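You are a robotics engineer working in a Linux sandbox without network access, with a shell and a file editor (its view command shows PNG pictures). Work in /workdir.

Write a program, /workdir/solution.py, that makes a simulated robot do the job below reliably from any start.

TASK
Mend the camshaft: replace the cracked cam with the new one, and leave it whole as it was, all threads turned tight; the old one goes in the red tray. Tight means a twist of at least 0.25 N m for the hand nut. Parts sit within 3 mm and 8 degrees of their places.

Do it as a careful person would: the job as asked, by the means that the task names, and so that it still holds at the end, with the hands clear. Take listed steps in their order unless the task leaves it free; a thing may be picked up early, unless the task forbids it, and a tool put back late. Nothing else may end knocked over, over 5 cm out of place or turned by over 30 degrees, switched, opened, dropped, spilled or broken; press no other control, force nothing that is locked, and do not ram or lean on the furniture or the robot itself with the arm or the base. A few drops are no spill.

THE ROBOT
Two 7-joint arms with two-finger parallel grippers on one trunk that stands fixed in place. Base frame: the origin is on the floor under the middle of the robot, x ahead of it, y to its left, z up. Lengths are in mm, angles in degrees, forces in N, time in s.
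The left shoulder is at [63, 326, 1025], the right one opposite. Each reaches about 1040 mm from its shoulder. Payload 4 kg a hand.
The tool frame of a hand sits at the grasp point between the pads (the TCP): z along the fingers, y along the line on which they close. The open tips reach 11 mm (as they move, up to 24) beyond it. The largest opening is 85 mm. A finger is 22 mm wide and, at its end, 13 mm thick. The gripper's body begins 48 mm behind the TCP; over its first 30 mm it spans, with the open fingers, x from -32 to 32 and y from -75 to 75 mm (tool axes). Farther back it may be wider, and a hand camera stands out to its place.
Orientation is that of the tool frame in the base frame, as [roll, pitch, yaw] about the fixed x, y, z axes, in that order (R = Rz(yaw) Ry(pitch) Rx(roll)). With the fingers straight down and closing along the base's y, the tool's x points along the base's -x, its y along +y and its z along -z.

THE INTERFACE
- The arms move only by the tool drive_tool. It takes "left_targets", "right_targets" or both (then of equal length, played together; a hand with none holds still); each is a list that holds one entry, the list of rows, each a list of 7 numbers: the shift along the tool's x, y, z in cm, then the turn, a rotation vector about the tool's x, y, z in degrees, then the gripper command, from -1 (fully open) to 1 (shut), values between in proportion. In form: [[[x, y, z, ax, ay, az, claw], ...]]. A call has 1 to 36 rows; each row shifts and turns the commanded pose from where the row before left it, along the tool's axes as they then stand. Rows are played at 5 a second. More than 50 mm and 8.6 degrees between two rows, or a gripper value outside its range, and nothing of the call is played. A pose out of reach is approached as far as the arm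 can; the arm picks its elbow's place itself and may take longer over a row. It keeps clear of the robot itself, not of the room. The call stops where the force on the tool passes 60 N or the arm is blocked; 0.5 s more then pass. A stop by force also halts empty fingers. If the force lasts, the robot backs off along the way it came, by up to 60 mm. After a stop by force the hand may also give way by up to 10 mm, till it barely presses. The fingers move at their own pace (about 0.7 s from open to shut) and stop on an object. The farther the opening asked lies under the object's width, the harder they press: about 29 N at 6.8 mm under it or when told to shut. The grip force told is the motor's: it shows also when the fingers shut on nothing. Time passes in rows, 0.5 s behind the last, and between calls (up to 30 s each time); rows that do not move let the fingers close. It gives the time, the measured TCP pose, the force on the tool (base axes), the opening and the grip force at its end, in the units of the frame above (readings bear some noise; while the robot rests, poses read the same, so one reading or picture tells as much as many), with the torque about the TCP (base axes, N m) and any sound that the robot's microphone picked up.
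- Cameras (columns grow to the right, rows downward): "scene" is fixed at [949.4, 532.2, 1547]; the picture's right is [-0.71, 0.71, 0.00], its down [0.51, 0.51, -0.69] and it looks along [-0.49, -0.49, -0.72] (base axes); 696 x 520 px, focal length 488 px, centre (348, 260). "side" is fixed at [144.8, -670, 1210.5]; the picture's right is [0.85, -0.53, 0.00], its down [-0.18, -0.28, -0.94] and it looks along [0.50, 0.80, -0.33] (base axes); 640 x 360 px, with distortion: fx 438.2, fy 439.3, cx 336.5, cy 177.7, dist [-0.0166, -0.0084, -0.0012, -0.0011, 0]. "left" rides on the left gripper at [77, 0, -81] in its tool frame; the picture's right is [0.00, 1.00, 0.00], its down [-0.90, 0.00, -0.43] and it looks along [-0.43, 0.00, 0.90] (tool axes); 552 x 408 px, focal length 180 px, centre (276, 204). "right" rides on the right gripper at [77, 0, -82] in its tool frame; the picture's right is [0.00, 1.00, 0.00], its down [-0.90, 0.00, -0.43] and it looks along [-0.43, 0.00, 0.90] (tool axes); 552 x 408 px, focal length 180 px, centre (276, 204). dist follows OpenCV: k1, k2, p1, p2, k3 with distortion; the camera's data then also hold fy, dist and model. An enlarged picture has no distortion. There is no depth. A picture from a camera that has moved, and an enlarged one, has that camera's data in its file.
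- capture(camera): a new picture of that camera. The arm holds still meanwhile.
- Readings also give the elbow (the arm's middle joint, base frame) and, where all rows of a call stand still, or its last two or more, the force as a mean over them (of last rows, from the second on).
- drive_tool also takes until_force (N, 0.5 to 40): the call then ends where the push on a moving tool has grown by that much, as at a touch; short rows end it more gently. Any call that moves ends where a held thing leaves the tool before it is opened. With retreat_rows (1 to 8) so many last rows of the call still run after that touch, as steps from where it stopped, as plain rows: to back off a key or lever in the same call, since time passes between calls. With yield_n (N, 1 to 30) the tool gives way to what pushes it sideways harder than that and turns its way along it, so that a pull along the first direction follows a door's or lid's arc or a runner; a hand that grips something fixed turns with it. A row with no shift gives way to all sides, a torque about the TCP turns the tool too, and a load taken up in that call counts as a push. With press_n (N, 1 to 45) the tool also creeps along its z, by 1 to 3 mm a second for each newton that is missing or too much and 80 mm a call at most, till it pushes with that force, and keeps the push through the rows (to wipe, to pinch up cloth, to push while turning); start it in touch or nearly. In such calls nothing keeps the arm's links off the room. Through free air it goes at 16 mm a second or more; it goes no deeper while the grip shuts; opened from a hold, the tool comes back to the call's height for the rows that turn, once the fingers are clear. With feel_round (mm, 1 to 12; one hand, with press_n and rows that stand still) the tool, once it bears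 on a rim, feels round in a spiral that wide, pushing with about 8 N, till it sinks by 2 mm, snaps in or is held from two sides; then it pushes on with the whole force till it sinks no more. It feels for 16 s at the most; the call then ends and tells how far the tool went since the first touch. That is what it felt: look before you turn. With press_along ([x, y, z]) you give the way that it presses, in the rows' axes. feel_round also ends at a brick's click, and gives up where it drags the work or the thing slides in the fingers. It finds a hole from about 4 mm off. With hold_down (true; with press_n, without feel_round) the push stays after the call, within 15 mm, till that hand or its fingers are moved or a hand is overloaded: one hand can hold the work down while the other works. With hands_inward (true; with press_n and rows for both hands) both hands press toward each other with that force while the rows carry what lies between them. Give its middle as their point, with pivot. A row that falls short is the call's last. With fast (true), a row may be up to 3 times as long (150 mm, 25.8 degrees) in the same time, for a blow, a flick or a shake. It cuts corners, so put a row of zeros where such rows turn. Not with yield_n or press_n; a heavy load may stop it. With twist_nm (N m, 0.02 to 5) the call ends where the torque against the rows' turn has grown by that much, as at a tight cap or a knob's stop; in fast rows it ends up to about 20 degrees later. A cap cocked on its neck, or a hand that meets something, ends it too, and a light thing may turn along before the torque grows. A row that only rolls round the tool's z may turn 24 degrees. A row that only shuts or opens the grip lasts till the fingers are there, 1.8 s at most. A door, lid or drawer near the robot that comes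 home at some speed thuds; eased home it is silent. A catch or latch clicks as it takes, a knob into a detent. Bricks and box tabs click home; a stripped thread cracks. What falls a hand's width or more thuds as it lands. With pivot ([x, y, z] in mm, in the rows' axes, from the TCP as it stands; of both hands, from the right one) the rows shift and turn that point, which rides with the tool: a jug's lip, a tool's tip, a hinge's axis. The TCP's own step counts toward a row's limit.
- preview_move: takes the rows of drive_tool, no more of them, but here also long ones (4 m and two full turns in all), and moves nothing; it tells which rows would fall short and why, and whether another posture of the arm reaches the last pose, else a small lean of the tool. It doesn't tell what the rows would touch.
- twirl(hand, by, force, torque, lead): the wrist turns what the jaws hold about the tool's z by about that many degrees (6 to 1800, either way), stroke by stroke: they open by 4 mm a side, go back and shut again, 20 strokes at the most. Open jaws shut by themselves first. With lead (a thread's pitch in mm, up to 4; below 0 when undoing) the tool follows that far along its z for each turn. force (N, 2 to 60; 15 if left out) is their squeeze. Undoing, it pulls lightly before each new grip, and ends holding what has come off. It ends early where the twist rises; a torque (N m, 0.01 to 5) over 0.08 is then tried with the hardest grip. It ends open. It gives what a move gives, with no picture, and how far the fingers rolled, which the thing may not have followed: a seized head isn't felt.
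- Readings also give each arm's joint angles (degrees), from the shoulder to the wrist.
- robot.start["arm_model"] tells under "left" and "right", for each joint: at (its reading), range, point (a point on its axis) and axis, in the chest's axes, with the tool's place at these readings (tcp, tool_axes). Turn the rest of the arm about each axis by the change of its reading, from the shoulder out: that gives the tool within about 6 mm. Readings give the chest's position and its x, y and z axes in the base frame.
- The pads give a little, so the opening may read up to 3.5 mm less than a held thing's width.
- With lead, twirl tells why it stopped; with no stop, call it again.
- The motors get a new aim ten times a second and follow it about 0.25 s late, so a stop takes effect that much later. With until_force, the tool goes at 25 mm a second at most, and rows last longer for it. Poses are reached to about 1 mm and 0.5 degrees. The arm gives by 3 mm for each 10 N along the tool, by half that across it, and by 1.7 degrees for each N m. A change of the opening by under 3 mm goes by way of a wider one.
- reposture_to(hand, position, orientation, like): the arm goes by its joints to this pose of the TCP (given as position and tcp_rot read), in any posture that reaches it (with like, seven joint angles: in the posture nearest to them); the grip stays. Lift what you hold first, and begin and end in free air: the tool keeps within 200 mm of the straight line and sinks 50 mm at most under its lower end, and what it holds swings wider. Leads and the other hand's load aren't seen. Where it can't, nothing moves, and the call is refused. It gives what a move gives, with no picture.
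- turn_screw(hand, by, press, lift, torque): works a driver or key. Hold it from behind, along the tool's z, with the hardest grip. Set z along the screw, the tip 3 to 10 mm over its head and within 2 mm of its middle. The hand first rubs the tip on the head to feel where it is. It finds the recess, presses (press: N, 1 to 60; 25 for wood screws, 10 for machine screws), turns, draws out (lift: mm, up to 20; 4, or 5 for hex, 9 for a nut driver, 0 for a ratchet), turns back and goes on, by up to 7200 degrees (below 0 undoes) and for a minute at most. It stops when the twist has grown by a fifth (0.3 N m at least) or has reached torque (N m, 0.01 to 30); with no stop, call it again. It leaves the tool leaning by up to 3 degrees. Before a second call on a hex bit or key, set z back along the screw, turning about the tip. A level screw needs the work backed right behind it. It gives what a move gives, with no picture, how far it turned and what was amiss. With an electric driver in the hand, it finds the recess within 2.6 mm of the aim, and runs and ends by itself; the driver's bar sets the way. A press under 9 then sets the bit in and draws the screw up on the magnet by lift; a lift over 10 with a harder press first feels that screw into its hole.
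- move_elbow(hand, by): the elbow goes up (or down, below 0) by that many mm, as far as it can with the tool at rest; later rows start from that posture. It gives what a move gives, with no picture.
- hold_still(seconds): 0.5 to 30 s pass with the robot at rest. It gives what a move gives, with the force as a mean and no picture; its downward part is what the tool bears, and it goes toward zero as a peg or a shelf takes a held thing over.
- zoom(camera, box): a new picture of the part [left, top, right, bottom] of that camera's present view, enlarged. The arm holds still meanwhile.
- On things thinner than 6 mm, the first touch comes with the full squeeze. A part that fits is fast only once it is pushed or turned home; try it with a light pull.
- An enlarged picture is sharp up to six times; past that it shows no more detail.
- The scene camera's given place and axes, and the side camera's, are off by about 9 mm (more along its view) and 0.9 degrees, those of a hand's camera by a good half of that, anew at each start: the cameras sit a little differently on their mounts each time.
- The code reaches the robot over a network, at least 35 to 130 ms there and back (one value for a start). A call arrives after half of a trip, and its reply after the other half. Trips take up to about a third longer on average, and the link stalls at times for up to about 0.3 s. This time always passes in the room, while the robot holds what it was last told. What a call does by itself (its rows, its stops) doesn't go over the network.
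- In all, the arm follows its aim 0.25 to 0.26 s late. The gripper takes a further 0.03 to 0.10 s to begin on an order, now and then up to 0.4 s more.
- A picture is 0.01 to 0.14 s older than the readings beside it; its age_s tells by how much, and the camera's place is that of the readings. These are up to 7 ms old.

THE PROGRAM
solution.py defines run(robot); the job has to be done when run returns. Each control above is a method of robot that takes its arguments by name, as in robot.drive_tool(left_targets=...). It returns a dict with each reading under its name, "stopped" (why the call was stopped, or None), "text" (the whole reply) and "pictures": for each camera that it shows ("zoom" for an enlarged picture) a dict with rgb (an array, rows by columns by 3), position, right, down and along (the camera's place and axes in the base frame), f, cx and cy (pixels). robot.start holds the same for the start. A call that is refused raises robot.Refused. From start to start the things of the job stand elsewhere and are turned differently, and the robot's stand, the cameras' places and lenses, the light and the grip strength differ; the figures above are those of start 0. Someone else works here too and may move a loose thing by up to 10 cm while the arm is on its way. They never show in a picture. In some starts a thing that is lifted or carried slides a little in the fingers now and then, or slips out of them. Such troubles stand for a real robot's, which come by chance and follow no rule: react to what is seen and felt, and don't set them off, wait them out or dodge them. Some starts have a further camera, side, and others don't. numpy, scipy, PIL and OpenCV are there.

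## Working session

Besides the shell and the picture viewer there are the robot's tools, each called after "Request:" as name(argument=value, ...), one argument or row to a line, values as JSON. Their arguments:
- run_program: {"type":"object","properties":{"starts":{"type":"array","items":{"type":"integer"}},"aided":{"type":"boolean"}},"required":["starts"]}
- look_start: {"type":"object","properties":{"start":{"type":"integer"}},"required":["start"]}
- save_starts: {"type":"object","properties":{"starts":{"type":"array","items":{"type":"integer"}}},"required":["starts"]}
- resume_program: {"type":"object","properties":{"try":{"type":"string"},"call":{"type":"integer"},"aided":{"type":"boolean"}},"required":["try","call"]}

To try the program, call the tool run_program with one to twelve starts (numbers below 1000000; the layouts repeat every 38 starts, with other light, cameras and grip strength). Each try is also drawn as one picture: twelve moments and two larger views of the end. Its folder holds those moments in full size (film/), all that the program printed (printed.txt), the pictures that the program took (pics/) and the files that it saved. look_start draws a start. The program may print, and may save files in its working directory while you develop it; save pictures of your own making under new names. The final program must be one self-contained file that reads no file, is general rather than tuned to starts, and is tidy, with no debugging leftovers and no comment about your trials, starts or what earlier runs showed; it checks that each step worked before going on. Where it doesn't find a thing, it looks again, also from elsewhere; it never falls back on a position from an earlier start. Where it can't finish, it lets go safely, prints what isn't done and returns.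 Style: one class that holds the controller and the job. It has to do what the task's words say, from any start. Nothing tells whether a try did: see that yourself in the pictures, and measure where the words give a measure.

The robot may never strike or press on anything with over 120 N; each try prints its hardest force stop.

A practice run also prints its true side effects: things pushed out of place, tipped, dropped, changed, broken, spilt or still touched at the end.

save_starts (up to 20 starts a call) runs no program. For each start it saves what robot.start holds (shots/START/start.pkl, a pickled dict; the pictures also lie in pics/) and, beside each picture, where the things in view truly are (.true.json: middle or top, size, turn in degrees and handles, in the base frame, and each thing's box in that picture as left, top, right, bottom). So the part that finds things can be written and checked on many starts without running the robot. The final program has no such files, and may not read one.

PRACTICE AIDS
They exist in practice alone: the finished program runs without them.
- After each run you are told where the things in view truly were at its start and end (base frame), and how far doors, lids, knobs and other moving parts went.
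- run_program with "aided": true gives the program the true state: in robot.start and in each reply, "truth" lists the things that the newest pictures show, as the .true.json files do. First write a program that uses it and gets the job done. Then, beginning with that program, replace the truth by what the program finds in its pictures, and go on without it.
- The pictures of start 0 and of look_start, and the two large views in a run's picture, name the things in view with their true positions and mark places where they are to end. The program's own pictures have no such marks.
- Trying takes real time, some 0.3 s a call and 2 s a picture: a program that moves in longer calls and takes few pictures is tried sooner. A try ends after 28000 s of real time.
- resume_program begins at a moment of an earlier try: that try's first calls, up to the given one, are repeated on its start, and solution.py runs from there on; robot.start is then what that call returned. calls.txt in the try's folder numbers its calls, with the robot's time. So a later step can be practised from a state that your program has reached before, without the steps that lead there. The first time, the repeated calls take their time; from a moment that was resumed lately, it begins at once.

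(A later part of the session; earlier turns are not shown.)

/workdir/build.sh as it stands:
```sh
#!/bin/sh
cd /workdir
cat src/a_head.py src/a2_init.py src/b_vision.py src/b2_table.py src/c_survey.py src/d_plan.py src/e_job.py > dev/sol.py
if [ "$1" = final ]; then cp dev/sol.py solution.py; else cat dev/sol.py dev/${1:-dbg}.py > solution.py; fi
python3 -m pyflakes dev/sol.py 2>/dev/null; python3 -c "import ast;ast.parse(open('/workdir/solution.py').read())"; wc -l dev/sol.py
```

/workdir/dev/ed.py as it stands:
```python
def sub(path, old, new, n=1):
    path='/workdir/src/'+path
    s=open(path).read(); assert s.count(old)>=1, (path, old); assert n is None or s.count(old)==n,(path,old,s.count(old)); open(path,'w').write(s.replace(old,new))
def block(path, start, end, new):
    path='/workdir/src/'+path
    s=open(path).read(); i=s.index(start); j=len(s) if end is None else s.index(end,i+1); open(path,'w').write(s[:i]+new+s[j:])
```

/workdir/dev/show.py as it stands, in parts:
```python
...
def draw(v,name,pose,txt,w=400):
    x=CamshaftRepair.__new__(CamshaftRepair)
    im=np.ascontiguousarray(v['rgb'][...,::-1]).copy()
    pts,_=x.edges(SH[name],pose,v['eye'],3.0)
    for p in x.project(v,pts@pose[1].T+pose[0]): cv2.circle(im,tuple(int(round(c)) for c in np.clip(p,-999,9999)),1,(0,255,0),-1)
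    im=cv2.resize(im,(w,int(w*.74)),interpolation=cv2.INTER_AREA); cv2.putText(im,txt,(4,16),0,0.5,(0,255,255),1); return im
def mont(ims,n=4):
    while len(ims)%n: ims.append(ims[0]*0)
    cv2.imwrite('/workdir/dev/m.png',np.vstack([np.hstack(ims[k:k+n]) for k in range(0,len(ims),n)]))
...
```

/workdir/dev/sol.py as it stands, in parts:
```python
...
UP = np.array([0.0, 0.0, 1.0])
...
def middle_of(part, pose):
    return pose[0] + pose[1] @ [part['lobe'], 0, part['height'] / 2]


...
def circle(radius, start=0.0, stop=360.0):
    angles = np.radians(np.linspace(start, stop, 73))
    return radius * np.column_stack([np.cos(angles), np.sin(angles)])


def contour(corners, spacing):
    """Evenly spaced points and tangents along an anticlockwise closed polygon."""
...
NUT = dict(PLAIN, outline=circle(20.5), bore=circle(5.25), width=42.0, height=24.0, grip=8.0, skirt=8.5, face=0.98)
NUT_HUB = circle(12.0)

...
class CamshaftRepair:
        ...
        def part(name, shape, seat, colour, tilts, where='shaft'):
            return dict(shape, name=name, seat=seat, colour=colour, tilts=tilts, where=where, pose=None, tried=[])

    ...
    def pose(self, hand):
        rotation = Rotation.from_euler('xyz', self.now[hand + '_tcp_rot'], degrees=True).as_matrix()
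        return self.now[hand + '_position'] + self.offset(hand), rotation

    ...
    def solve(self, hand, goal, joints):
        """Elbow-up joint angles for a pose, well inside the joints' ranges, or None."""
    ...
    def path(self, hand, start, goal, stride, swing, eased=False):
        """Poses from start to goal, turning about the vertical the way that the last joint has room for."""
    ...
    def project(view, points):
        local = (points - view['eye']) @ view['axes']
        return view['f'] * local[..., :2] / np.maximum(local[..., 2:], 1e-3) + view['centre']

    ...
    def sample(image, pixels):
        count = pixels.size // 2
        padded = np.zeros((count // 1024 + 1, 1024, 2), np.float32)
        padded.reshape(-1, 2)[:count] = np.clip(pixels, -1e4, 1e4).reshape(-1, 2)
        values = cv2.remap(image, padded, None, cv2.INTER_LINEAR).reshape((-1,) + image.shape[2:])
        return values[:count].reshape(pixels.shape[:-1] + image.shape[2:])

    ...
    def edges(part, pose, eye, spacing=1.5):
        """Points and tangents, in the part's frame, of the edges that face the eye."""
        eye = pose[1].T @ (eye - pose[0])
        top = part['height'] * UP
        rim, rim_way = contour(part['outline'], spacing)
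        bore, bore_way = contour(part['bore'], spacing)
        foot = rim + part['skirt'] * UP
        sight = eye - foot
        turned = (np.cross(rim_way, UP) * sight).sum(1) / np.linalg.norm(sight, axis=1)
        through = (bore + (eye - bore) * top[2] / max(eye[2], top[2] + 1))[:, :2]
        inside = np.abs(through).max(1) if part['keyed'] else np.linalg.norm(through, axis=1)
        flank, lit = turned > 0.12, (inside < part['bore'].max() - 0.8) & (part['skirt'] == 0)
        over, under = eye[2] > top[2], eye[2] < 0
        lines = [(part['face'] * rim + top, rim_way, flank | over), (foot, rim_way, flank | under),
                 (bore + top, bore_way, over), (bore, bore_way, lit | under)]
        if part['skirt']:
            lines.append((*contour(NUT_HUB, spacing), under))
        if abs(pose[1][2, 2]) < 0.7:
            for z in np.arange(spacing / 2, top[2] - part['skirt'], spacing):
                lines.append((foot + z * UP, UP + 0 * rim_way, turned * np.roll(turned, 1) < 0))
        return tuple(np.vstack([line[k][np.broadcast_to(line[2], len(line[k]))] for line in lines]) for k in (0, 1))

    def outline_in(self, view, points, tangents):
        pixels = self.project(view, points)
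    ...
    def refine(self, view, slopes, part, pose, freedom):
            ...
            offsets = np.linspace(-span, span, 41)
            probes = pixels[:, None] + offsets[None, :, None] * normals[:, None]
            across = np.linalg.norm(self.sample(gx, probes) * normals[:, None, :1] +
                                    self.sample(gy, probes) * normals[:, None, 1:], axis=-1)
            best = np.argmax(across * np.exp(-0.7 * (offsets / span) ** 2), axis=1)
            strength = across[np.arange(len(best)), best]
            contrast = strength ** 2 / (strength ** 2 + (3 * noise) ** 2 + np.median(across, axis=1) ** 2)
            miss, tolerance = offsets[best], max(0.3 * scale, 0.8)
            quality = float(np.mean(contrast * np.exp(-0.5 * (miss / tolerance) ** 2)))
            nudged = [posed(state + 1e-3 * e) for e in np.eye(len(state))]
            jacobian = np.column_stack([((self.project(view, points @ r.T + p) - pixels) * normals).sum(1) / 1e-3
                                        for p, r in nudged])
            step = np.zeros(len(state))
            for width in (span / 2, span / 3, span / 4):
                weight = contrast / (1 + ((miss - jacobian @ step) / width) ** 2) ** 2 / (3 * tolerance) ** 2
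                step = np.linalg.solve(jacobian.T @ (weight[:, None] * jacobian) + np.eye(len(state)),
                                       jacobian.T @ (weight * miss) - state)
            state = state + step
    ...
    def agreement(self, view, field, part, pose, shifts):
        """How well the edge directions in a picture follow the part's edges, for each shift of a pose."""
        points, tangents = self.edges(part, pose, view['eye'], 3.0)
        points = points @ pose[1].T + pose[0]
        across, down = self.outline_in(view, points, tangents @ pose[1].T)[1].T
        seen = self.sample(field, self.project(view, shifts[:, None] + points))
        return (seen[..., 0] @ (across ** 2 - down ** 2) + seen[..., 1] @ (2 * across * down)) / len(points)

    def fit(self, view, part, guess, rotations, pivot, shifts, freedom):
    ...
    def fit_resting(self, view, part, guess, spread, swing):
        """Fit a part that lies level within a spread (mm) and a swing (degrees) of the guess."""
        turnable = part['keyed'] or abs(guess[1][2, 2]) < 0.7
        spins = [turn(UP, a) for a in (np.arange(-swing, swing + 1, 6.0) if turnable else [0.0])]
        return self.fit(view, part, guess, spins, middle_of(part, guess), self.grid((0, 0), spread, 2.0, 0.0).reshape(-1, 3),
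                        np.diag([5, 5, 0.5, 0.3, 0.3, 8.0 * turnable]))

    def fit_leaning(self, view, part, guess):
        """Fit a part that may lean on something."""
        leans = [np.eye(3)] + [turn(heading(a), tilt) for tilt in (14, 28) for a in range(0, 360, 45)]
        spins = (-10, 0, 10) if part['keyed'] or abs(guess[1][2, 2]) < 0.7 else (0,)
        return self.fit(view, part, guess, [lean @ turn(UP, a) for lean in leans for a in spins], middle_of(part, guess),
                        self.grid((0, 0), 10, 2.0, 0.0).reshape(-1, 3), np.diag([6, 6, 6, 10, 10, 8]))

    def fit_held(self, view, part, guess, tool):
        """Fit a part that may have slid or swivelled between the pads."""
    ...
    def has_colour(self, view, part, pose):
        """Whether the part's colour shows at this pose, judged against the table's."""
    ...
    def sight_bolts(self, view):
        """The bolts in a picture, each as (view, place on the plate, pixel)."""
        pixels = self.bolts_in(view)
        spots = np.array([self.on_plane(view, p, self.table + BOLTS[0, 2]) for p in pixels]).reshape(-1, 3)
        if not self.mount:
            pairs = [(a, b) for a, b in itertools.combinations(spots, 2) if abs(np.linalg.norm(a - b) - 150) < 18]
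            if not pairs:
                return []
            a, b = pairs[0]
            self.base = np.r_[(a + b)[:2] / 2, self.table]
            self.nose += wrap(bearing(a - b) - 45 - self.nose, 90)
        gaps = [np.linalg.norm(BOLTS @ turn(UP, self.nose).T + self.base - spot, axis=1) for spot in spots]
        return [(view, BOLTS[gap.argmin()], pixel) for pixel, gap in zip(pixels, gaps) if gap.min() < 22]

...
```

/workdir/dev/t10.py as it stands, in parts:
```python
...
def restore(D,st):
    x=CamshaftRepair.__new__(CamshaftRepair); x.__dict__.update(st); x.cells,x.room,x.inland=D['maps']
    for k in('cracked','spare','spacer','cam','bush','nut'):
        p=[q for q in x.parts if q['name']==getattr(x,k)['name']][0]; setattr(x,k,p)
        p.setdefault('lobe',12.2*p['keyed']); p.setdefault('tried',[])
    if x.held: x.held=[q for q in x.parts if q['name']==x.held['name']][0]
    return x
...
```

View /workdir/dev/m.png

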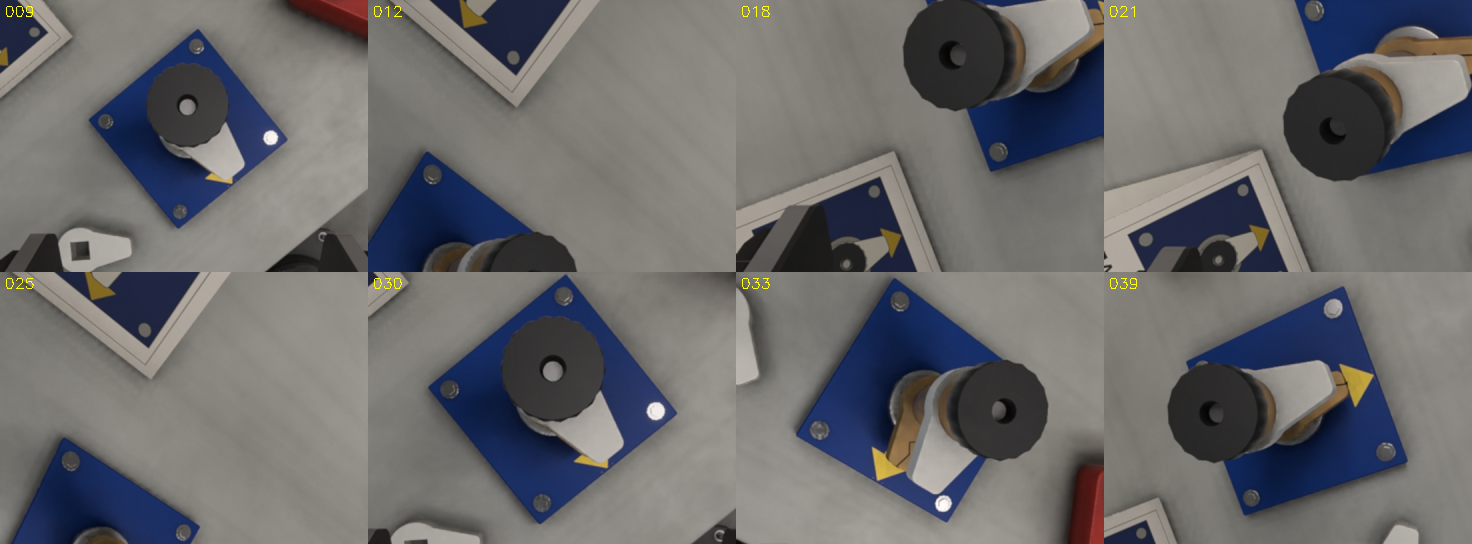

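```bash
cd /workdir && python3 - <<'E'
import sys; sys.path.insert(0,'dev')
from ed import *
sub('c_survey.py','''            a, b = pairs[0]
''','''            a, b = min(pairs, key=lambda pair: np.abs(np.linalg.norm(spots - sum(pair) / 2, axis=1) - 75).clip(0, 15).sum())
''')
E
./build.sh; python3 - <<'E'
import sys,pickle; sys.path.insert(0,'/workdir/dev')
from show import *
import sol
L=pickle.load(open('runs/012_start8/log.pkl','rb'))['log']
ims=[]
for e in L:
    if e[0]=='rest' and e[3]=='hand nut': print(e[1],round(e[-1][1],2),e[-1][0][0].round(),e[-1][0][1][:,2].round(2))
e=[e for e in L if e[0]=='rest' and e[1]==367][0]
print([t for t in e[5][1] if 'nut' in str(t).lower()])
cv2.imwrite('dev/m.png',np.hstack([draw(e[2],e[3],e[-1][0],'old',700),cv2.resize(e[2]['rgb'][...,::-1],(700,518))]))
E
```

```text
1345 dev/sol.py
67 0.63 [526. 144. 739.] [ 0. -0.  1.]
350 0.67 [525. 145. 739.] [-0.  0.  1.]
367 0.44 [691. 176. 759.] [0.51 0.86 0.06]
368 0.0 [620.  -2. 747.] [0. 0. 1.]
369 0.0 [414. 276. 762.] [ 1.    0.   -0.08]
370 0.5 [414. 188. 762.] [ 1.   -0.   -0.09]
371 0.52 [414. 120. 762.] [ 1.    0.   -0.09]
372 0.0 [542. -42. 770.] [-0.99 -0.   -0.11]
373 0.0 [567. -92. 759.] [-0.07 -0.96  0.26]
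374 0.0 [542.  40. 771.] [-0.99  0.01 -0.11]
380 0.23 [407. 126. 762.] [ 0.97  0.23 -0.09]
386 0.31 [697. 188. 740.] [-0. -0.  1.]
387 0.0 [620. -30. 747.] [0. 0. 1.]
388 0.58 [619.  41. 770.] [ 0.01  1.   -0.02]
389 0.0 [571.  73. 769.] [ 0.   -1.    0.02]
390 0.0 [542. -37. 770.] [-0.99 -0.01 -0.1 ]
391 0.0 [413. 277. 761.] [ 1.    0.   -0.09]
392 0.0 [413. 562. 762.] [ 1.    0.   -0.09]
393 0.49 [414. 372. 762.] [ 1.    0.   -0.09]
397 0.0 [626.  49. 774.] [ 0.    0.96 -0.28]
408 0.33 [694. 187. 740.] [-0.  0.  1.]
409 0.0 [620. -12. 748.] [0. 0. 1.]
410 0.0 [590. -52. 769.] [ 0.23  0.97 -0.07]
411 0.53 [413. 148. 762.] [ 1.   -0.   -0.09]
412 0.0 [610.  88. 762.] [ 0.   -1.   -0.09]
413 0.0 [542.  33. 770.] [-0.99  0.   -0.11]
414 0.0 [542. -39. 770.] [-0.99 -0.01 -0.11]
415 0.0 [609.  43. 769.] [-0.09 -1.   -0.  ]
419 0.25 [404. 154. 762.] [ 0.99  0.08 -0.09]
425 0.32 [697. 188. 739.] [-0. -0.  1.]
426 0.46 [619.  74. 768.] [-0.01 -1.    0.07]
427 0.0 [621. -36. 747.] [0. 0. 1.]
428 0.0 [593.  74. 768.] [ 0.   -1.    0.07]
429 0.0 [538.  74. 767.] [-0.   -1.    0.06]
430 0.0 [413. 291. 762.] [ 1.    0.   -0.09]
431 0.5 [413. 554. 762.] [ 1.   -0.   -0.09]
432 0.0 [542. -36. 771.] [-0.99 -0.   -0.11]
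436 0.26 [406. 552. 762.] [ 1.    0.   -0.09]
442 0.37 [510. -18. 768.] [0.99 0.01 0.1 ]
443 0.0 [414. 324. 762.] [ 1.   -0.   -0.09]
444 0.0 [414. 293. 762.] [ 1.    0.   -0.09]
445 0.55 [414. 343. 762.] [ 1.    0.   -0.09]
446 0.0 [542.  51. 771.] [-0.99 -0.   -0.1 ]
447 0.0 [714. 218. 760.] [-0.53 -0.85 -0.  ]
448 0.0 [414. 398. 761.] [ 1.   -0.   -0.09]
449 0.3 [692. 198. 739.] [ 0. -0.  1.]
453 0.29 [421. 338. 767.] [ 0.82 -0.15 -0.55]
459 0.3 [691. 194. 739.] [0. 0. 1.]
460 0.0 [542. -16. 770.] [-0.99  0.01 -0.11]
461 0.0 [ 637. -100.  761.] [-0.48  0.88  0.  ]
462 0.0 [413. 510. 762.] [ 1.    0.   -0.09]
463 0.0 [542.  49. 770.] [-0.99 -0.   -0.1 ]
464 0.0 [462. 113. 760.] [-1.   -0.    0.09]
465 0.5 [413. 370. 762.] [ 1.   -0.01 -0.09]
466 0.0 [413. 285. 762.] [ 1.    0.   -0.09]
470 0.22 [414. 363. 762.] [ 1.   -0.02 -0.09]
476 0.29 [699. 190. 740.] [-0.  0.  1.]
477 0.0 [542. -12. 769.] [-1.  -0.  -0.1]
478 0.0 [624. -86. 739.] [ 0. -0.  1.]
479 0.0 [542.  53. 770.] [-0.99 -0.   -0.1 ]
480 0.0 [414. 236. 762.] [ 1.    0.   -0.09]
481 0.0 [414. 294. 762.] [ 1.    0.   -0.09]
482 0.0 [462. 457. 759.] [-1.  -0.   0.1]
483 0.0 [461. 524. 760.] [-1.   -0.01  0.09]
489 0.31 [693. 190. 740.] [-0.  0.  1.]
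490 0.0 [542. -11. 769.] [-0.99  0.   -0.11]
491 0.0 [509.  50. 768.] [ 0.99 -0.    0.1 ]
492 0.0 [461. 490. 760.] [-1.   0.   0.1]
493 0.0 [461. 554. 760.] [-1.   -0.    0.09]
494 0.0 [ 637. -100.  740.] [-0.21  0.    0.98]
495 0.0 [ 637. -106.  739.] [-0.18  0.12  0.98]
496 0.0 [462. 111. 760.] [-1.    0.    0.09]
504 0.5 [707. 202. 760.] [-0.53 -0.85  0.  ]
505 0.0 [542.  18. 770.] [-0.99 -0.   -0.11]
506 0.27 [689. 171. 739.] [0. 0. 1.]
507 0.0 [ 414. -118.  762.] [ 1.    0.   -0.08]
508 0.52 [414. 218. 762.] [ 1.    0.   -0.08]
509 0.52 [414. 232. 762.] [ 1.    0.   -0.08]
510 0.52 [414.  42. 762.] [ 1.    0.   -0.08]
511 0.0 [542. -55. 769.] [-0.99  0.01 -0.11]
518 0.19 [413.  45. 762.] [ 1.   -0.02 -0.08]
524 0.34 [693. 186. 739.] [-0. -0.  1.]
525 0.0 [619. -12. 749.] [0.05 0.   1.  ]
526 0.45 [619.  71. 770.] [-0.   -1.   -0.09]
527 0.0 [588. -52. 770.] [ 0.23  0.97 -0.07]
528 0.0 [413. 118. 761.] [ 1.    0.01 -0.09]
529 0.0 [542.  42. 770.] [-0.99  0.01 -0.1 ]
530 0.51 [413. 524. 762.] [ 1.    0.   -0.09]
531 0.5 [413. 458. 762.] [ 1.    0.   -0.09]
535 0.24 [407. 514. 762.] [ 0.99 -0.11 -0.09]
541 0.0 [510.  51. 767.] [1.  0.  0.1]
542 0.37 [510. -15. 768.] [ 0.99 -0.    0.11]
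543 0.0 [691. 200. 739.] [0. 0. 1.]
544 0.0 [461. 510. 759.] [-1.   0.   0.1]
545 0.0 [462.   5. 760.] [-1.    0.    0.09]
546 0.0 [ 633. -154.  760.] [-0.31  0.95  0.  ]
547 0.0 [ 642. -118.  760.] [0.94 0.35 0.  ]
548 0.0 [711. 220. 761.] [-0.51 -0.86 -0.03]
554 0.29 [693. 191. 739.] [ 0. -0.  1.]
555 0.46 [542. -20. 770.] [-0.99 -0.   -0.1 ]
556 0.0 [413. 558. 762.] [ 1.    0.   -0.09]
557 0.0 [542.  45. 770.] [-0.99 -0.   -0.11]
558 0.31 [437. 284. 759.] [-1.   -0.    0.09]
559 0.0 [461. 488. 760.] [-1.   0.   0.1]
560 0.0 [461. 510. 758.] [-1.    0.    0.09]
561 0.0 [ 637. -102.  740.] [-0.2   0.02  0.98]
567 0.0 [543. -12. 770.] [-0.99  0.01 -0.1 ]
578 0.42 [691. 176. 759.] [0.51 0.86 0.05]
579 0.0 [619.   2. 749.] [0.06 0.02 1.  ]
580 0.0 [585.  45. 769.] [ 0.25 -0.97 -0.  ]
581 0.0 [560.  39. 768.] [ 0.27 -0.96 -0.  ]
582 0.0 [563. -92. 756.] [-0.07 -0.97  0.22]
583 0.52 [415. 470. 762.] [ 1.    0.   -0.09]
584 0.0 [542. -26. 770.] [-0.99 -0.   -0.11]
585 0.0 [604. -47. 768.] [0.07 1.   0.  ]
591 0.25 [414. 466. 762.] [ 0.98  0.16 -0.09]
597 0.38 [510. -23. 767.] [0.99 0.01 0.1 ]
598 0.3 [701. 194. 763.] [ 0. -0. -1.]
599 0.0 [542.  55. 769.] [-0.99  0.   -0.11]
600 0.0 [618. -22. 763.] [ 0.92 -0.    0.39]
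601 0.0 [414. 282. 762.] [ 1.   -0.   -0.09]
602 0.0 [461. 492. 760.] [-1.    0.    0.09]
603 0.0 [462. 169. 760.] [-1.    0.    0.09]
604 0.0 [712. 221. 761.] [-0.49 -0.87 -0.09]
610 0.3 [695. 190. 739.] [-0.  0.  1.]
611 0.49 [542. -21. 770.] [-0.99  0.   -0.11]
612 0.0 [542.  45. 770.] [-0.99 -0.01 -0.1 ]
613 0.0 [ 619. -107.  740.] [0.15 0.15 0.98]
614 0.0 [ 634. -108.  740.] [-0.03  0.2   0.98]
615 0.0 [461. 482. 760.] [-1.   0.   0.1]
616 0.0 [462. 500. 760.] [-1.    0.    0.09]
617 0.0 [414. 242. 761.] [ 1.   -0.   -0.09]
623 0.0 [545. -10. 770.] [-0.99 -0.08 -0.11]
634 0.35 [691. 175. 760.] [0.5  0.87 0.  ]
635 0.0 [619.   2. 749.] [0.06 0.02 1.  ]
636 0.0 [585.  45. 769.] [ 0.25 -0.97 -0.  ]
637 0.0 [571. -93. 756.] [-0.07 -0.97  0.22]
638 0.0 [580.  60. 768.] [ 0.41 -0.91  0.  ]
639 0.0 [558.  38. 769.] [ 0.27 -0.96 -0.  ]
640 0.53 [414.  80. 762.] [ 1.   -0.   -0.09]
641 0.0 [542. -26. 770.] [-1.   0.  -0.1]
647 0.19 [413.  78. 762.] [ 1.    0.04 -0.09]
653 0.3 [694. 187. 739.] [0. 0. 1.]
654 0.0 [631. -16. 746.] [-0.05 -0.17  0.98]
655 0.0 [616.  40. 768.] [0.   1.   0.03]
656 0.0 [545.  39. 768.] [0. 1. 0.]
657 0.0 [576.  40. 767.] [-0.    1.    0.03]
658 0.0 [602.  88. 761.] [-0.   -1.   -0.03]
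659 0.0 [618.  64. 760.] [-0.01  1.    0.  ]
660 0.0 [556.  64. 760.] [-0.  1.  0.]
666 0.3 [695. 190. 740.] [-0.  0.  1.]
667 0.0 [542. -11. 771.] [-0.99  0.   -0.11]
668 0.0 [542.  54. 769.] [-0.99  0.   -0.11]
669 0.0 [ 637. -100.  740.] [-0.21  0.    0.98]
670 0.0 [461. 451. 759.] [-1.   -0.01  0.09]
671 0.5 [413. 354. 762.] [ 1.   -0.   -0.09]
672 0.0 [461. 570. 760.] [-1.   0.   0.1]
673 0.0 [ 636. -104.  739.] [-0.17  0.1   0.98]
680 0.24 [413. 348. 762.] [ 0.99 -0.06 -0.09]
686 0.31 [693. 190. 739.] [0. 0. 1.]
687 0.0 [629. -93. 740.] [-0.23  0.13  0.97]
688 0.0 [542. -12. 770.] [-0.99 -0.   -0.1 ]
689 0.0 [461. 400. 760.] [-1.  -0.   0.1]
690 0.0 [542.  49. 770.] [-1.  -0.  -0.1]
691 0.0 [461. 470. 760.] [-1.  -0.   0.1]
692 0.0 [462. 100. 760.] [-1.   -0.01  0.1 ]
693 0.0 [461. 498. 759.] [-1.  -0.   0.1]
699 0.29 [693. 191. 739.] [0. 0. 1.]
700 0.49 [542. -24. 770.] [-1.   -0.01 -0.1 ]
701 0.0 [509.  55. 768.] [ 1.  -0.   0.1]
702 0.0 [ 624. -101.  740.] [ 0. -0.  1.]
703 0.0 [461. 460. 759.] [-0.99  0.01  0.1 ]
704 0.0 [461. 558. 760.] [-1.  -0.   0.1]
705 0.0 [462. 115. 759.] [-0.99 -0.02  0.1 ]
706 0.0 [ 632. -102.  739.] [0. 0. 1.]
712 0.0 [535. -35. 770.] [-0.99 -0.04 -0.1 ]
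723 0.43 [691. 176. 759.] [0.52 0.85 0.05]
724 0.0 [619.   2. 749.] [0.05 0.03 1.  ]
725 0.0 [582.  45. 769.] [ 0.24 -0.97 -0.02]
726 0.0 [568. -93. 755.] [-0.07 -0.97  0.22]
727 0.0 [559.  39. 768.] [ 0.28 -0.96 -0.  ]
728 0.52 [415. 465. 762.] [ 1.    0.   -0.08]
729 0.0 [415. 394. 761.] [ 1.    0.   -0.08]
730 0.0 [542. -42. 770.] [-0.99 -0.   -0.11]
736 0.23 [413. 472. 762.] [ 0.99 -0.1  -0.08]
742 0.28 [693. 188. 739.] [0. 0. 1.]
743 0.47 [542. -22. 771.] [-1.   -0.01 -0.1 ]
744 0.0 [511.  50. 768.] [1. 0. 0.]
745 0.0 [462. 460. 759.] [-1.   -0.    0.09]
746 0.0 [461. 563. 758.] [-1.   0.   0.1]
747 0.0 [462. 166. 760.] [-1.   -0.01  0.1 ]
748 0.0 [ 633. -111.  740.] [0. 0. 1.]
749 0.0 [ 635. -133.  761.] [-0.51  0.86 -0.  ]
755 0.0 [542. -13. 771.] [-0.99 -0.04 -0.1 ]
766 0.34 [690. 176. 761.] [0.54 0.84 0.  ]
767 0.0 [619.   2. 749.] [0.05 0.02 1.  ]
768 0.0 [586.  46. 769.] [ 0.26 -0.97 -0.  ]
769 0.0 [558.  38. 769.] [ 0.28 -0.96 -0.  ]
770 0.0 [565. -93. 755.] [-0.07 -0.97  0.22]
771 0.0 [569.  60. 768.] [ 0.43 -0.9  -0.  ]
772 0.51 [415. 456. 762.] [ 1.   -0.   -0.09]
773 0.0 [542. -42. 770.] [-0.99 -0.   -0.11]
779 0.22 [413. 456. 762.] [ 1.   -0.02 -0.09]
785 0.29 [700. 190. 763.] [ 0. -0. -1.]
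786 0.0 [510. -23. 768.] [0.99 0.01 0.11]
787 0.0 [542.  54. 769.] [-0.99  0.   -0.11]
788 0.0 [461. 468. 759.] [-1.    0.    0.09]
789 0.0 [461. 508. 759.] [-1.   0.   0.1]
790 0.0 [462. 153. 760.] [-1.    0.    0.09]
791 0.0 [ 633. -108.  740.] [0. 0. 1.]
792 0.0 [461. 574. 759.] [-1.   0.   0.1]
798 0.31 [698. 189. 739.] [ 0. -0.  1.]
799 0.47 [542. -24. 770.] [-1.   -0.01 -0.1 ]
800 0.0 [542.  54. 770.] [-0.99  0.   -0.11]
801 0.0 [461. 462. 759.] [-1.    0.    0.09]
802 0.0 [461. 550. 759.] [-1.    0.    0.09]
803 0.0 [ 637. -100.  741.] [-0.21  0.    0.98]
804 0.0 [414. 226. 762.] [ 1.   -0.   -0.09]
805 0.0 [ 633. -102.  740.] [0. 0. 1.]
811 0.0 [529. -34. 779.] [-0.81 -0.01 -0.58]
822 0.35 [690. 176. 760.] [0.51 0.86 0.  ]
823 0.0 [620.   7. 748.] [ 0. -0.  1.]
824 0.0 [588.  48. 768.] [ 0.31 -0.95  0.  ]
825 0.0 [558.  39. 769.] [ 0.28 -0.96 -0.  ]
826 0.0 [580. -93. 757.] [-0.07 -0.97  0.22]
827 0.0 [414.  86. 762.] [ 1.   -0.   -0.09]
828 0.0 [576.  62. 768.] [ 0.42 -0.91 -0.  ]
829 0.53 [415. 502. 762.] [ 1.   -0.   -0.09]
835 0.23 [404. 503. 762.] [ 0.99  0.08 -0.09]
841 0.64 [690. 176. 760.] [0.52 0.85 0.  ]
846 0.63 [688. 176. 761.] [0.53 0.85 0.  ]
862 0.62 [717.  83. 739.] [0. 0. 1.]
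871 0.56 [717.  83. 740.] [0. 0. 1.]
882 0.49 [549. 192. 740.] [ 0. -0.  1.]
891 0.68 [548. 192. 739.] [-0.  0.  1.]
904 0.59 [551. 171. 739.] [-0. -0.  1.]
908 0.64 [551. 171. 739.] [-0.  0.  1.]
[{'name': 'hand nut', 'centre': [696.0, 187.0, 761.0], 'size': [42.0, 42.0, 24.0], 'yaw': 148.0, 'tilt': 90, 'foot_top_z': [739.0, 783.0]}]
```

View /workdir/dev/m.png

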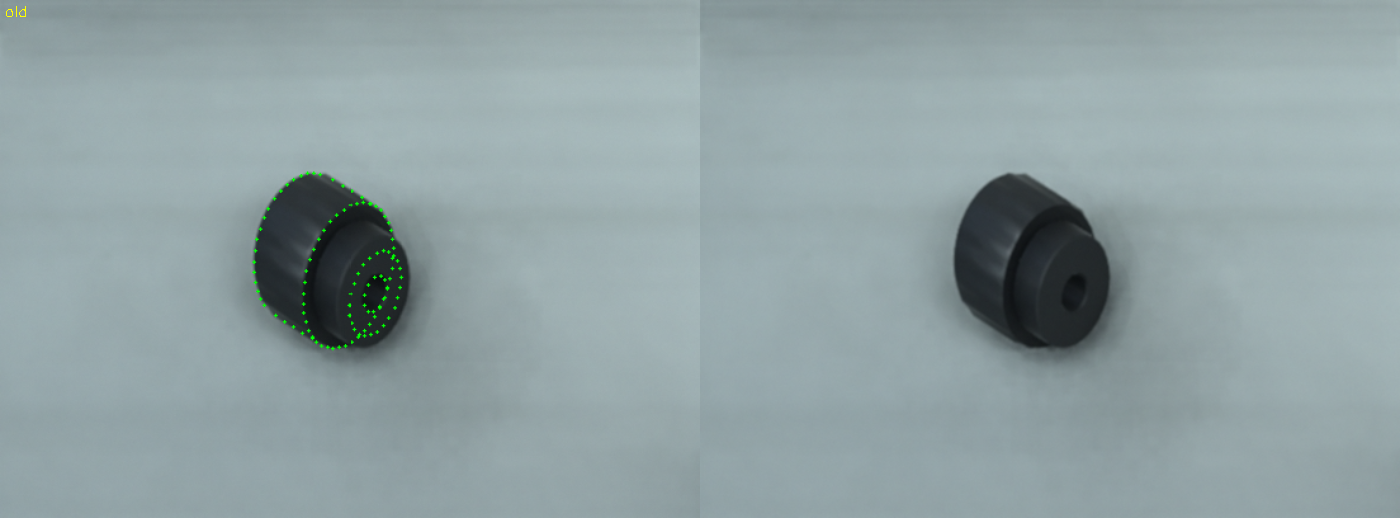

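```bash
cd /workdir && cp dev/sol.py dev/sol_old.py && python3 - <<'E'
import sys; sys.path.insert(0,'dev')
from ed import *
sub('a_head.py','NUT_HUB = circle(12.0)','NUT_HUB = 17.0  # radius of the nut below its skirt')
block('b_vision.py','        eye = pose[1].T @ (eye - pose[0])','        if abs(pose[1][2, 2]) < 0.7:\n            for z','''        eye = pose[1].T @ (eye - pose[0])
        top = part['height'] * UP
        over, under = eye[2] > top[2], eye[2] < 0

        def off_axis(points, z):
            """How far from the axis the lines of sight from these points pass that height."""
            through = (points + (eye - points) * np.clip((z - points[:, 2:]) / (eye[2] - points[:, 2:]), 0, 1))[:, :2]
            return np.abs(through).max(1) if part['keyed'] else np.linalg.norm(through, axis=1)

        rim, rim_way = contour(part['outline'], spacing)
        bore, bore_way = contour(part['bore'], spacing)
        foot = rim + part['skirt'] * UP
        sight = eye - foot
        turned = (np.cross(rim_way, UP) * sight).sum(1) / np.linalg.norm(sight, axis=1)
        flank, lit = turned > 0.12, (off_axis(bore, top[2]) < part['bore'].max() - 0.8) & (part['skirt'] == 0)
        lines = [(part['face'] * rim + top, rim_way, flank | over), (bore + top, bore_way, over), (bore, bore_way, lit | under),
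                 (foot, rim_way, flank | (under & (off_axis(foot, 0.0) > NUT_HUB * (part['skirt'] > 0))))]
        if part['skirt']:
            hub, hub_way = contour(circle(NUT_HUB), spacing)
            lines.append((hub, hub_way, under | (flank[:1] & False) | ((off_axis(hub, part['skirt']) > 22) & (hub @ eye > 300))))
''')
sub('b_vision.py',"under | (flank[:1] & False) | ((off_axis(hub, part['skirt']) > 22) & (hub @ eye > 300))","under | ((off_axis(hub, part['skirt']) > 22) & (hub @ eye > 300))")
sub('b_vision.py','''            quality = float(np.mean(contrast * np.exp(-0.5 * (miss / tolerance) ** 2)))
''','''            support = contrast * np.exp(-0.5 * (miss / tolerance) ** 2)
            quality = float(np.sqrt(abs(np.linalg.det(support * normals.T @ normals) / np.linalg.det(normals.T @ normals))))
''')
sub('b_vision.py','''        seen = self.sample(field, self.project(view, shifts[:, None] + points))
        return (seen[..., 0] @ (across ** 2 - down ** 2) + seen[..., 1] @ (2 * across * down)) / len(points)
''','''        ways = np.column_stack([across ** 2 - down ** 2, 2 * across * down])
        even = np.maximum(1 - ways @ np.linalg.solve(ways.T @ ways + np.eye(2), ways.sum(0)), 0.05)
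        seen = self.sample(field, self.project(view, shifts[:, None] + points))
        return seen.reshape(len(shifts), -1) @ (ways * even[:, None] / even.sum()).ravel()
''')
sub('b_vision.py','''"""How well the edge directions in a picture follow the part's edges, for each shift of a pose."""''','''"""How well a picture's edges follow the part's, with all directions weighed evenly, for each shift of a pose."""''')
E
./build.sh
cat > dev/t12.py <<'E'
import sys,pickle,glob,time; sys.path.insert(0,'/workdir/dev')
from t10 import *
import collections
from multiprocessing import Pool
def truth_of(e,name):
    for t in e[5][1] or []:
        if t['name'].split()[-1]==name.split()[-1] and (name.split()[-1]!='cam' or True): yield t
def one(run):
    D=pickle.load(open(f'/workdir/runs/{run}/log.pkl','rb')); L=D['log']
    x=restore(D,D['end']); P={p['name']:p for p in x.parts}; out=[]; seen=collections.Counter()
    for e in L:
        if e[0]=='held':
            if seen[e[3]]>3: continue
            seen[e[3]]+=1
            r=x.fit_held(e[2],P[e[3]],e[4],e[5]); out.append(('held',run,e[1],e[3],True,e[-1][1],r[1],np.linalg.norm(r[0][0]-e[-1][0][0]),1))
        elif e[0]=='rest' and e[-1][1]>0:
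            key=(e[3],tuple((e[-1][0][0]//25).astype(int)))
            if seen[key]>1: continue
            seen[key]+=1
            p=P[e[3]]; pose,q=x.fit_resting(e[2],p,e[4],10,18)
            if e[5][0] in(None,'astray'):
                l=x.fit_leaning(e[2],p,e[4]); pose,q=l if l[1]>q+0.06 else (pose,q)
            d=min([np.linalg.norm(np.array(t['centre'])-middle_of(p,pose)) for t in truth_of(e,e[3])]+[99])
            out.append(('rest',run,e[1],e[3],d<6,e[-1][1],q*x.has_colour(e[2],p,pose),np.linalg.norm(pose[0]-e[-1][0][0]),pose[1][2,2]))
    return out
if __name__=='__main__':
    runs=sys.argv[1:] or [r.split('/')[-1] for r in glob.glob('/workdir/runs/012_*')]
    R=sum(Pool(2).map(one,runs),[]); pickle.dump(R,open('/workdir/dev/t12.pkl','wb'))
    for kind in('held','rest'):
        for name in SH if 0 else sorted({r[3] for r in R}):
            for ok in(True,False):
                S=[r for r in R if r[0]==kind and r[3]==name and r[4]==ok]
                if S: print(kind,name,ok,len(S),'old',np.percentile([r[5] for r in S],[0,10,50,90,100]).round(2).tolist(),'new',np.percentile([r[6] for r in S],[0,10,50,90,100]).round(2).tolist(),'moved',round(np.percentile([r[7] for r in S],90),1))
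E
time python3 dev/t12.py
```

```text
1353 dev/sol.py
held bearing bush True 11 old [0.59, 0.61, 0.64, 0.7, 0.7] new [0.6, 0.6, 0.64, 0.7, 0.7] moved 0.0
held cracked cam True 11 old [0.61, 0.63, 0.68, 0.76, 0.76] new [0.61, 0.61, 0.69, 0.75, 0.76] moved 0.8
held hand nut True 10 old [0.64, 0.65, 0.75, 0.82, 0.87] new [0.64, 0.65, 0.74, 0.82, 0.87] moved 0.0
held new cam True 8 old [0.61, 0.63, 0.71, 0.78, 0.8] new [0.6, 0.63, 0.71, 0.77, 0.78] moved 0.1
held spacer tube True 17 old [0.52, 0.54, 0.59, 0.6, 0.62] new [0.52, 0.53, 0.59, 0.6, 0.62] moved 0.1
held upper cam True 10 old [0.58, 0.59, 0.65, 0.72, 0.73] new [0.59, 0.6, 0.65, 0.7, 0.71] moved 0.0
rest bearing bush True 21 old [0.56, 0.59, 0.63, 0.71, 0.73] new [0.56, 0.59, 0.63, 0.71, 0.73] moved 0.0
rest cracked cam True 18 old [0.43, 0.6, 0.7, 0.78, 0.81] new [0.41, 0.59, 0.71, 0.77, 0.8] moved 0.0
rest cracked cam False 2 old [0.21, 0.22, 0.23, 0.25, 0.25] new [0.2, 0.21, 0.23, 0.26, 0.26] moved 2.3
rest hand nut True 25 old [0.36, 0.45, 0.65, 0.71, 0.74] new [0.35, 0.5, 0.63, 0.69, 0.73] moved 0.1
rest hand nut False 47 old [0.19, 0.26, 0.41, 0.52, 0.58] new [0.0, 0.08, 0.24, 0.4, 0.46] moved 11.6
rest new cam True 28 old [0.18, 0.2, 0.69, 0.78, 0.82] new [0.19, 0.2, 0.68, 0.77, 0.81] moved 1.1
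rest new cam False 16 old [0.16, 0.18, 0.22, 0.3, 0.34] new [0.0, 0.08, 0.22, 0.29, 0.34] moved 3.7
rest spacer tube True 26 old [0.47, 0.49, 0.53, 0.63, 0.67] new [0.47, 0.48, 0.53, 0.62, 0.65] moved 0.0
rest spacer tube False 79 old [0.18, 0.21, 0.38, 0.51, 0.61] new [0.0, 0.17, 0.23, 0.35, 0.48] moved 13.1
rest upper cam True 20 old [0.62, 0.68, 0.74, 0.82, 0.83] new [0.6, 0.68, 0.74, 0.82, 0.82] moved 0.0
rest upper cam False 14 old [0.21, 0.22, 0.24, 0.27, 0.28] new [0.21, 0.21, 0.22, 0.25, 0.26] moved 2.3
real	2m24.480s
user	3m47.497s
sys	0m6.671s
```

```bash
cd /workdir && python3 - <<'E'
import sys,pickle; sys.path.insert(0,'/workdir/dev')
from show import *
from t10 import restore
R=pickle.load(open('dev/t12.pkl','rb'))
S=[r for r in R if r[0]=='rest' and ((not r[4] and r[6]>0.42) or (r[4] and r[6]<0.47))]
ims=[]
for r in S[:16]:
    D=pickle.load(open(f'runs/{r[1]}/log.pkl','rb')); x=restore(D,D['end']); p=[q for q in x.parts if q['name']==r[3]][0]
    e=[e for e in D['log'] if e[0]=='rest' and e[1]==r[2]][0]
    pose,q=x.fit_resting(e[2],p,e[4],10,18)
    if e[5][0] in(None,'astray'):
        l=x.fit_leaning(e[2],p,e[4]); pose,q=l if l[1]>q+0.06 else (pose,q)
    ims.append(draw(e[2],e[3],pose,f"{r[1][9:]} #{r[2]} {r[3][:6]} {r[4]} {q:.2f}",360))
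print(len(S)); mont(ims)
E
```

```text
17
```

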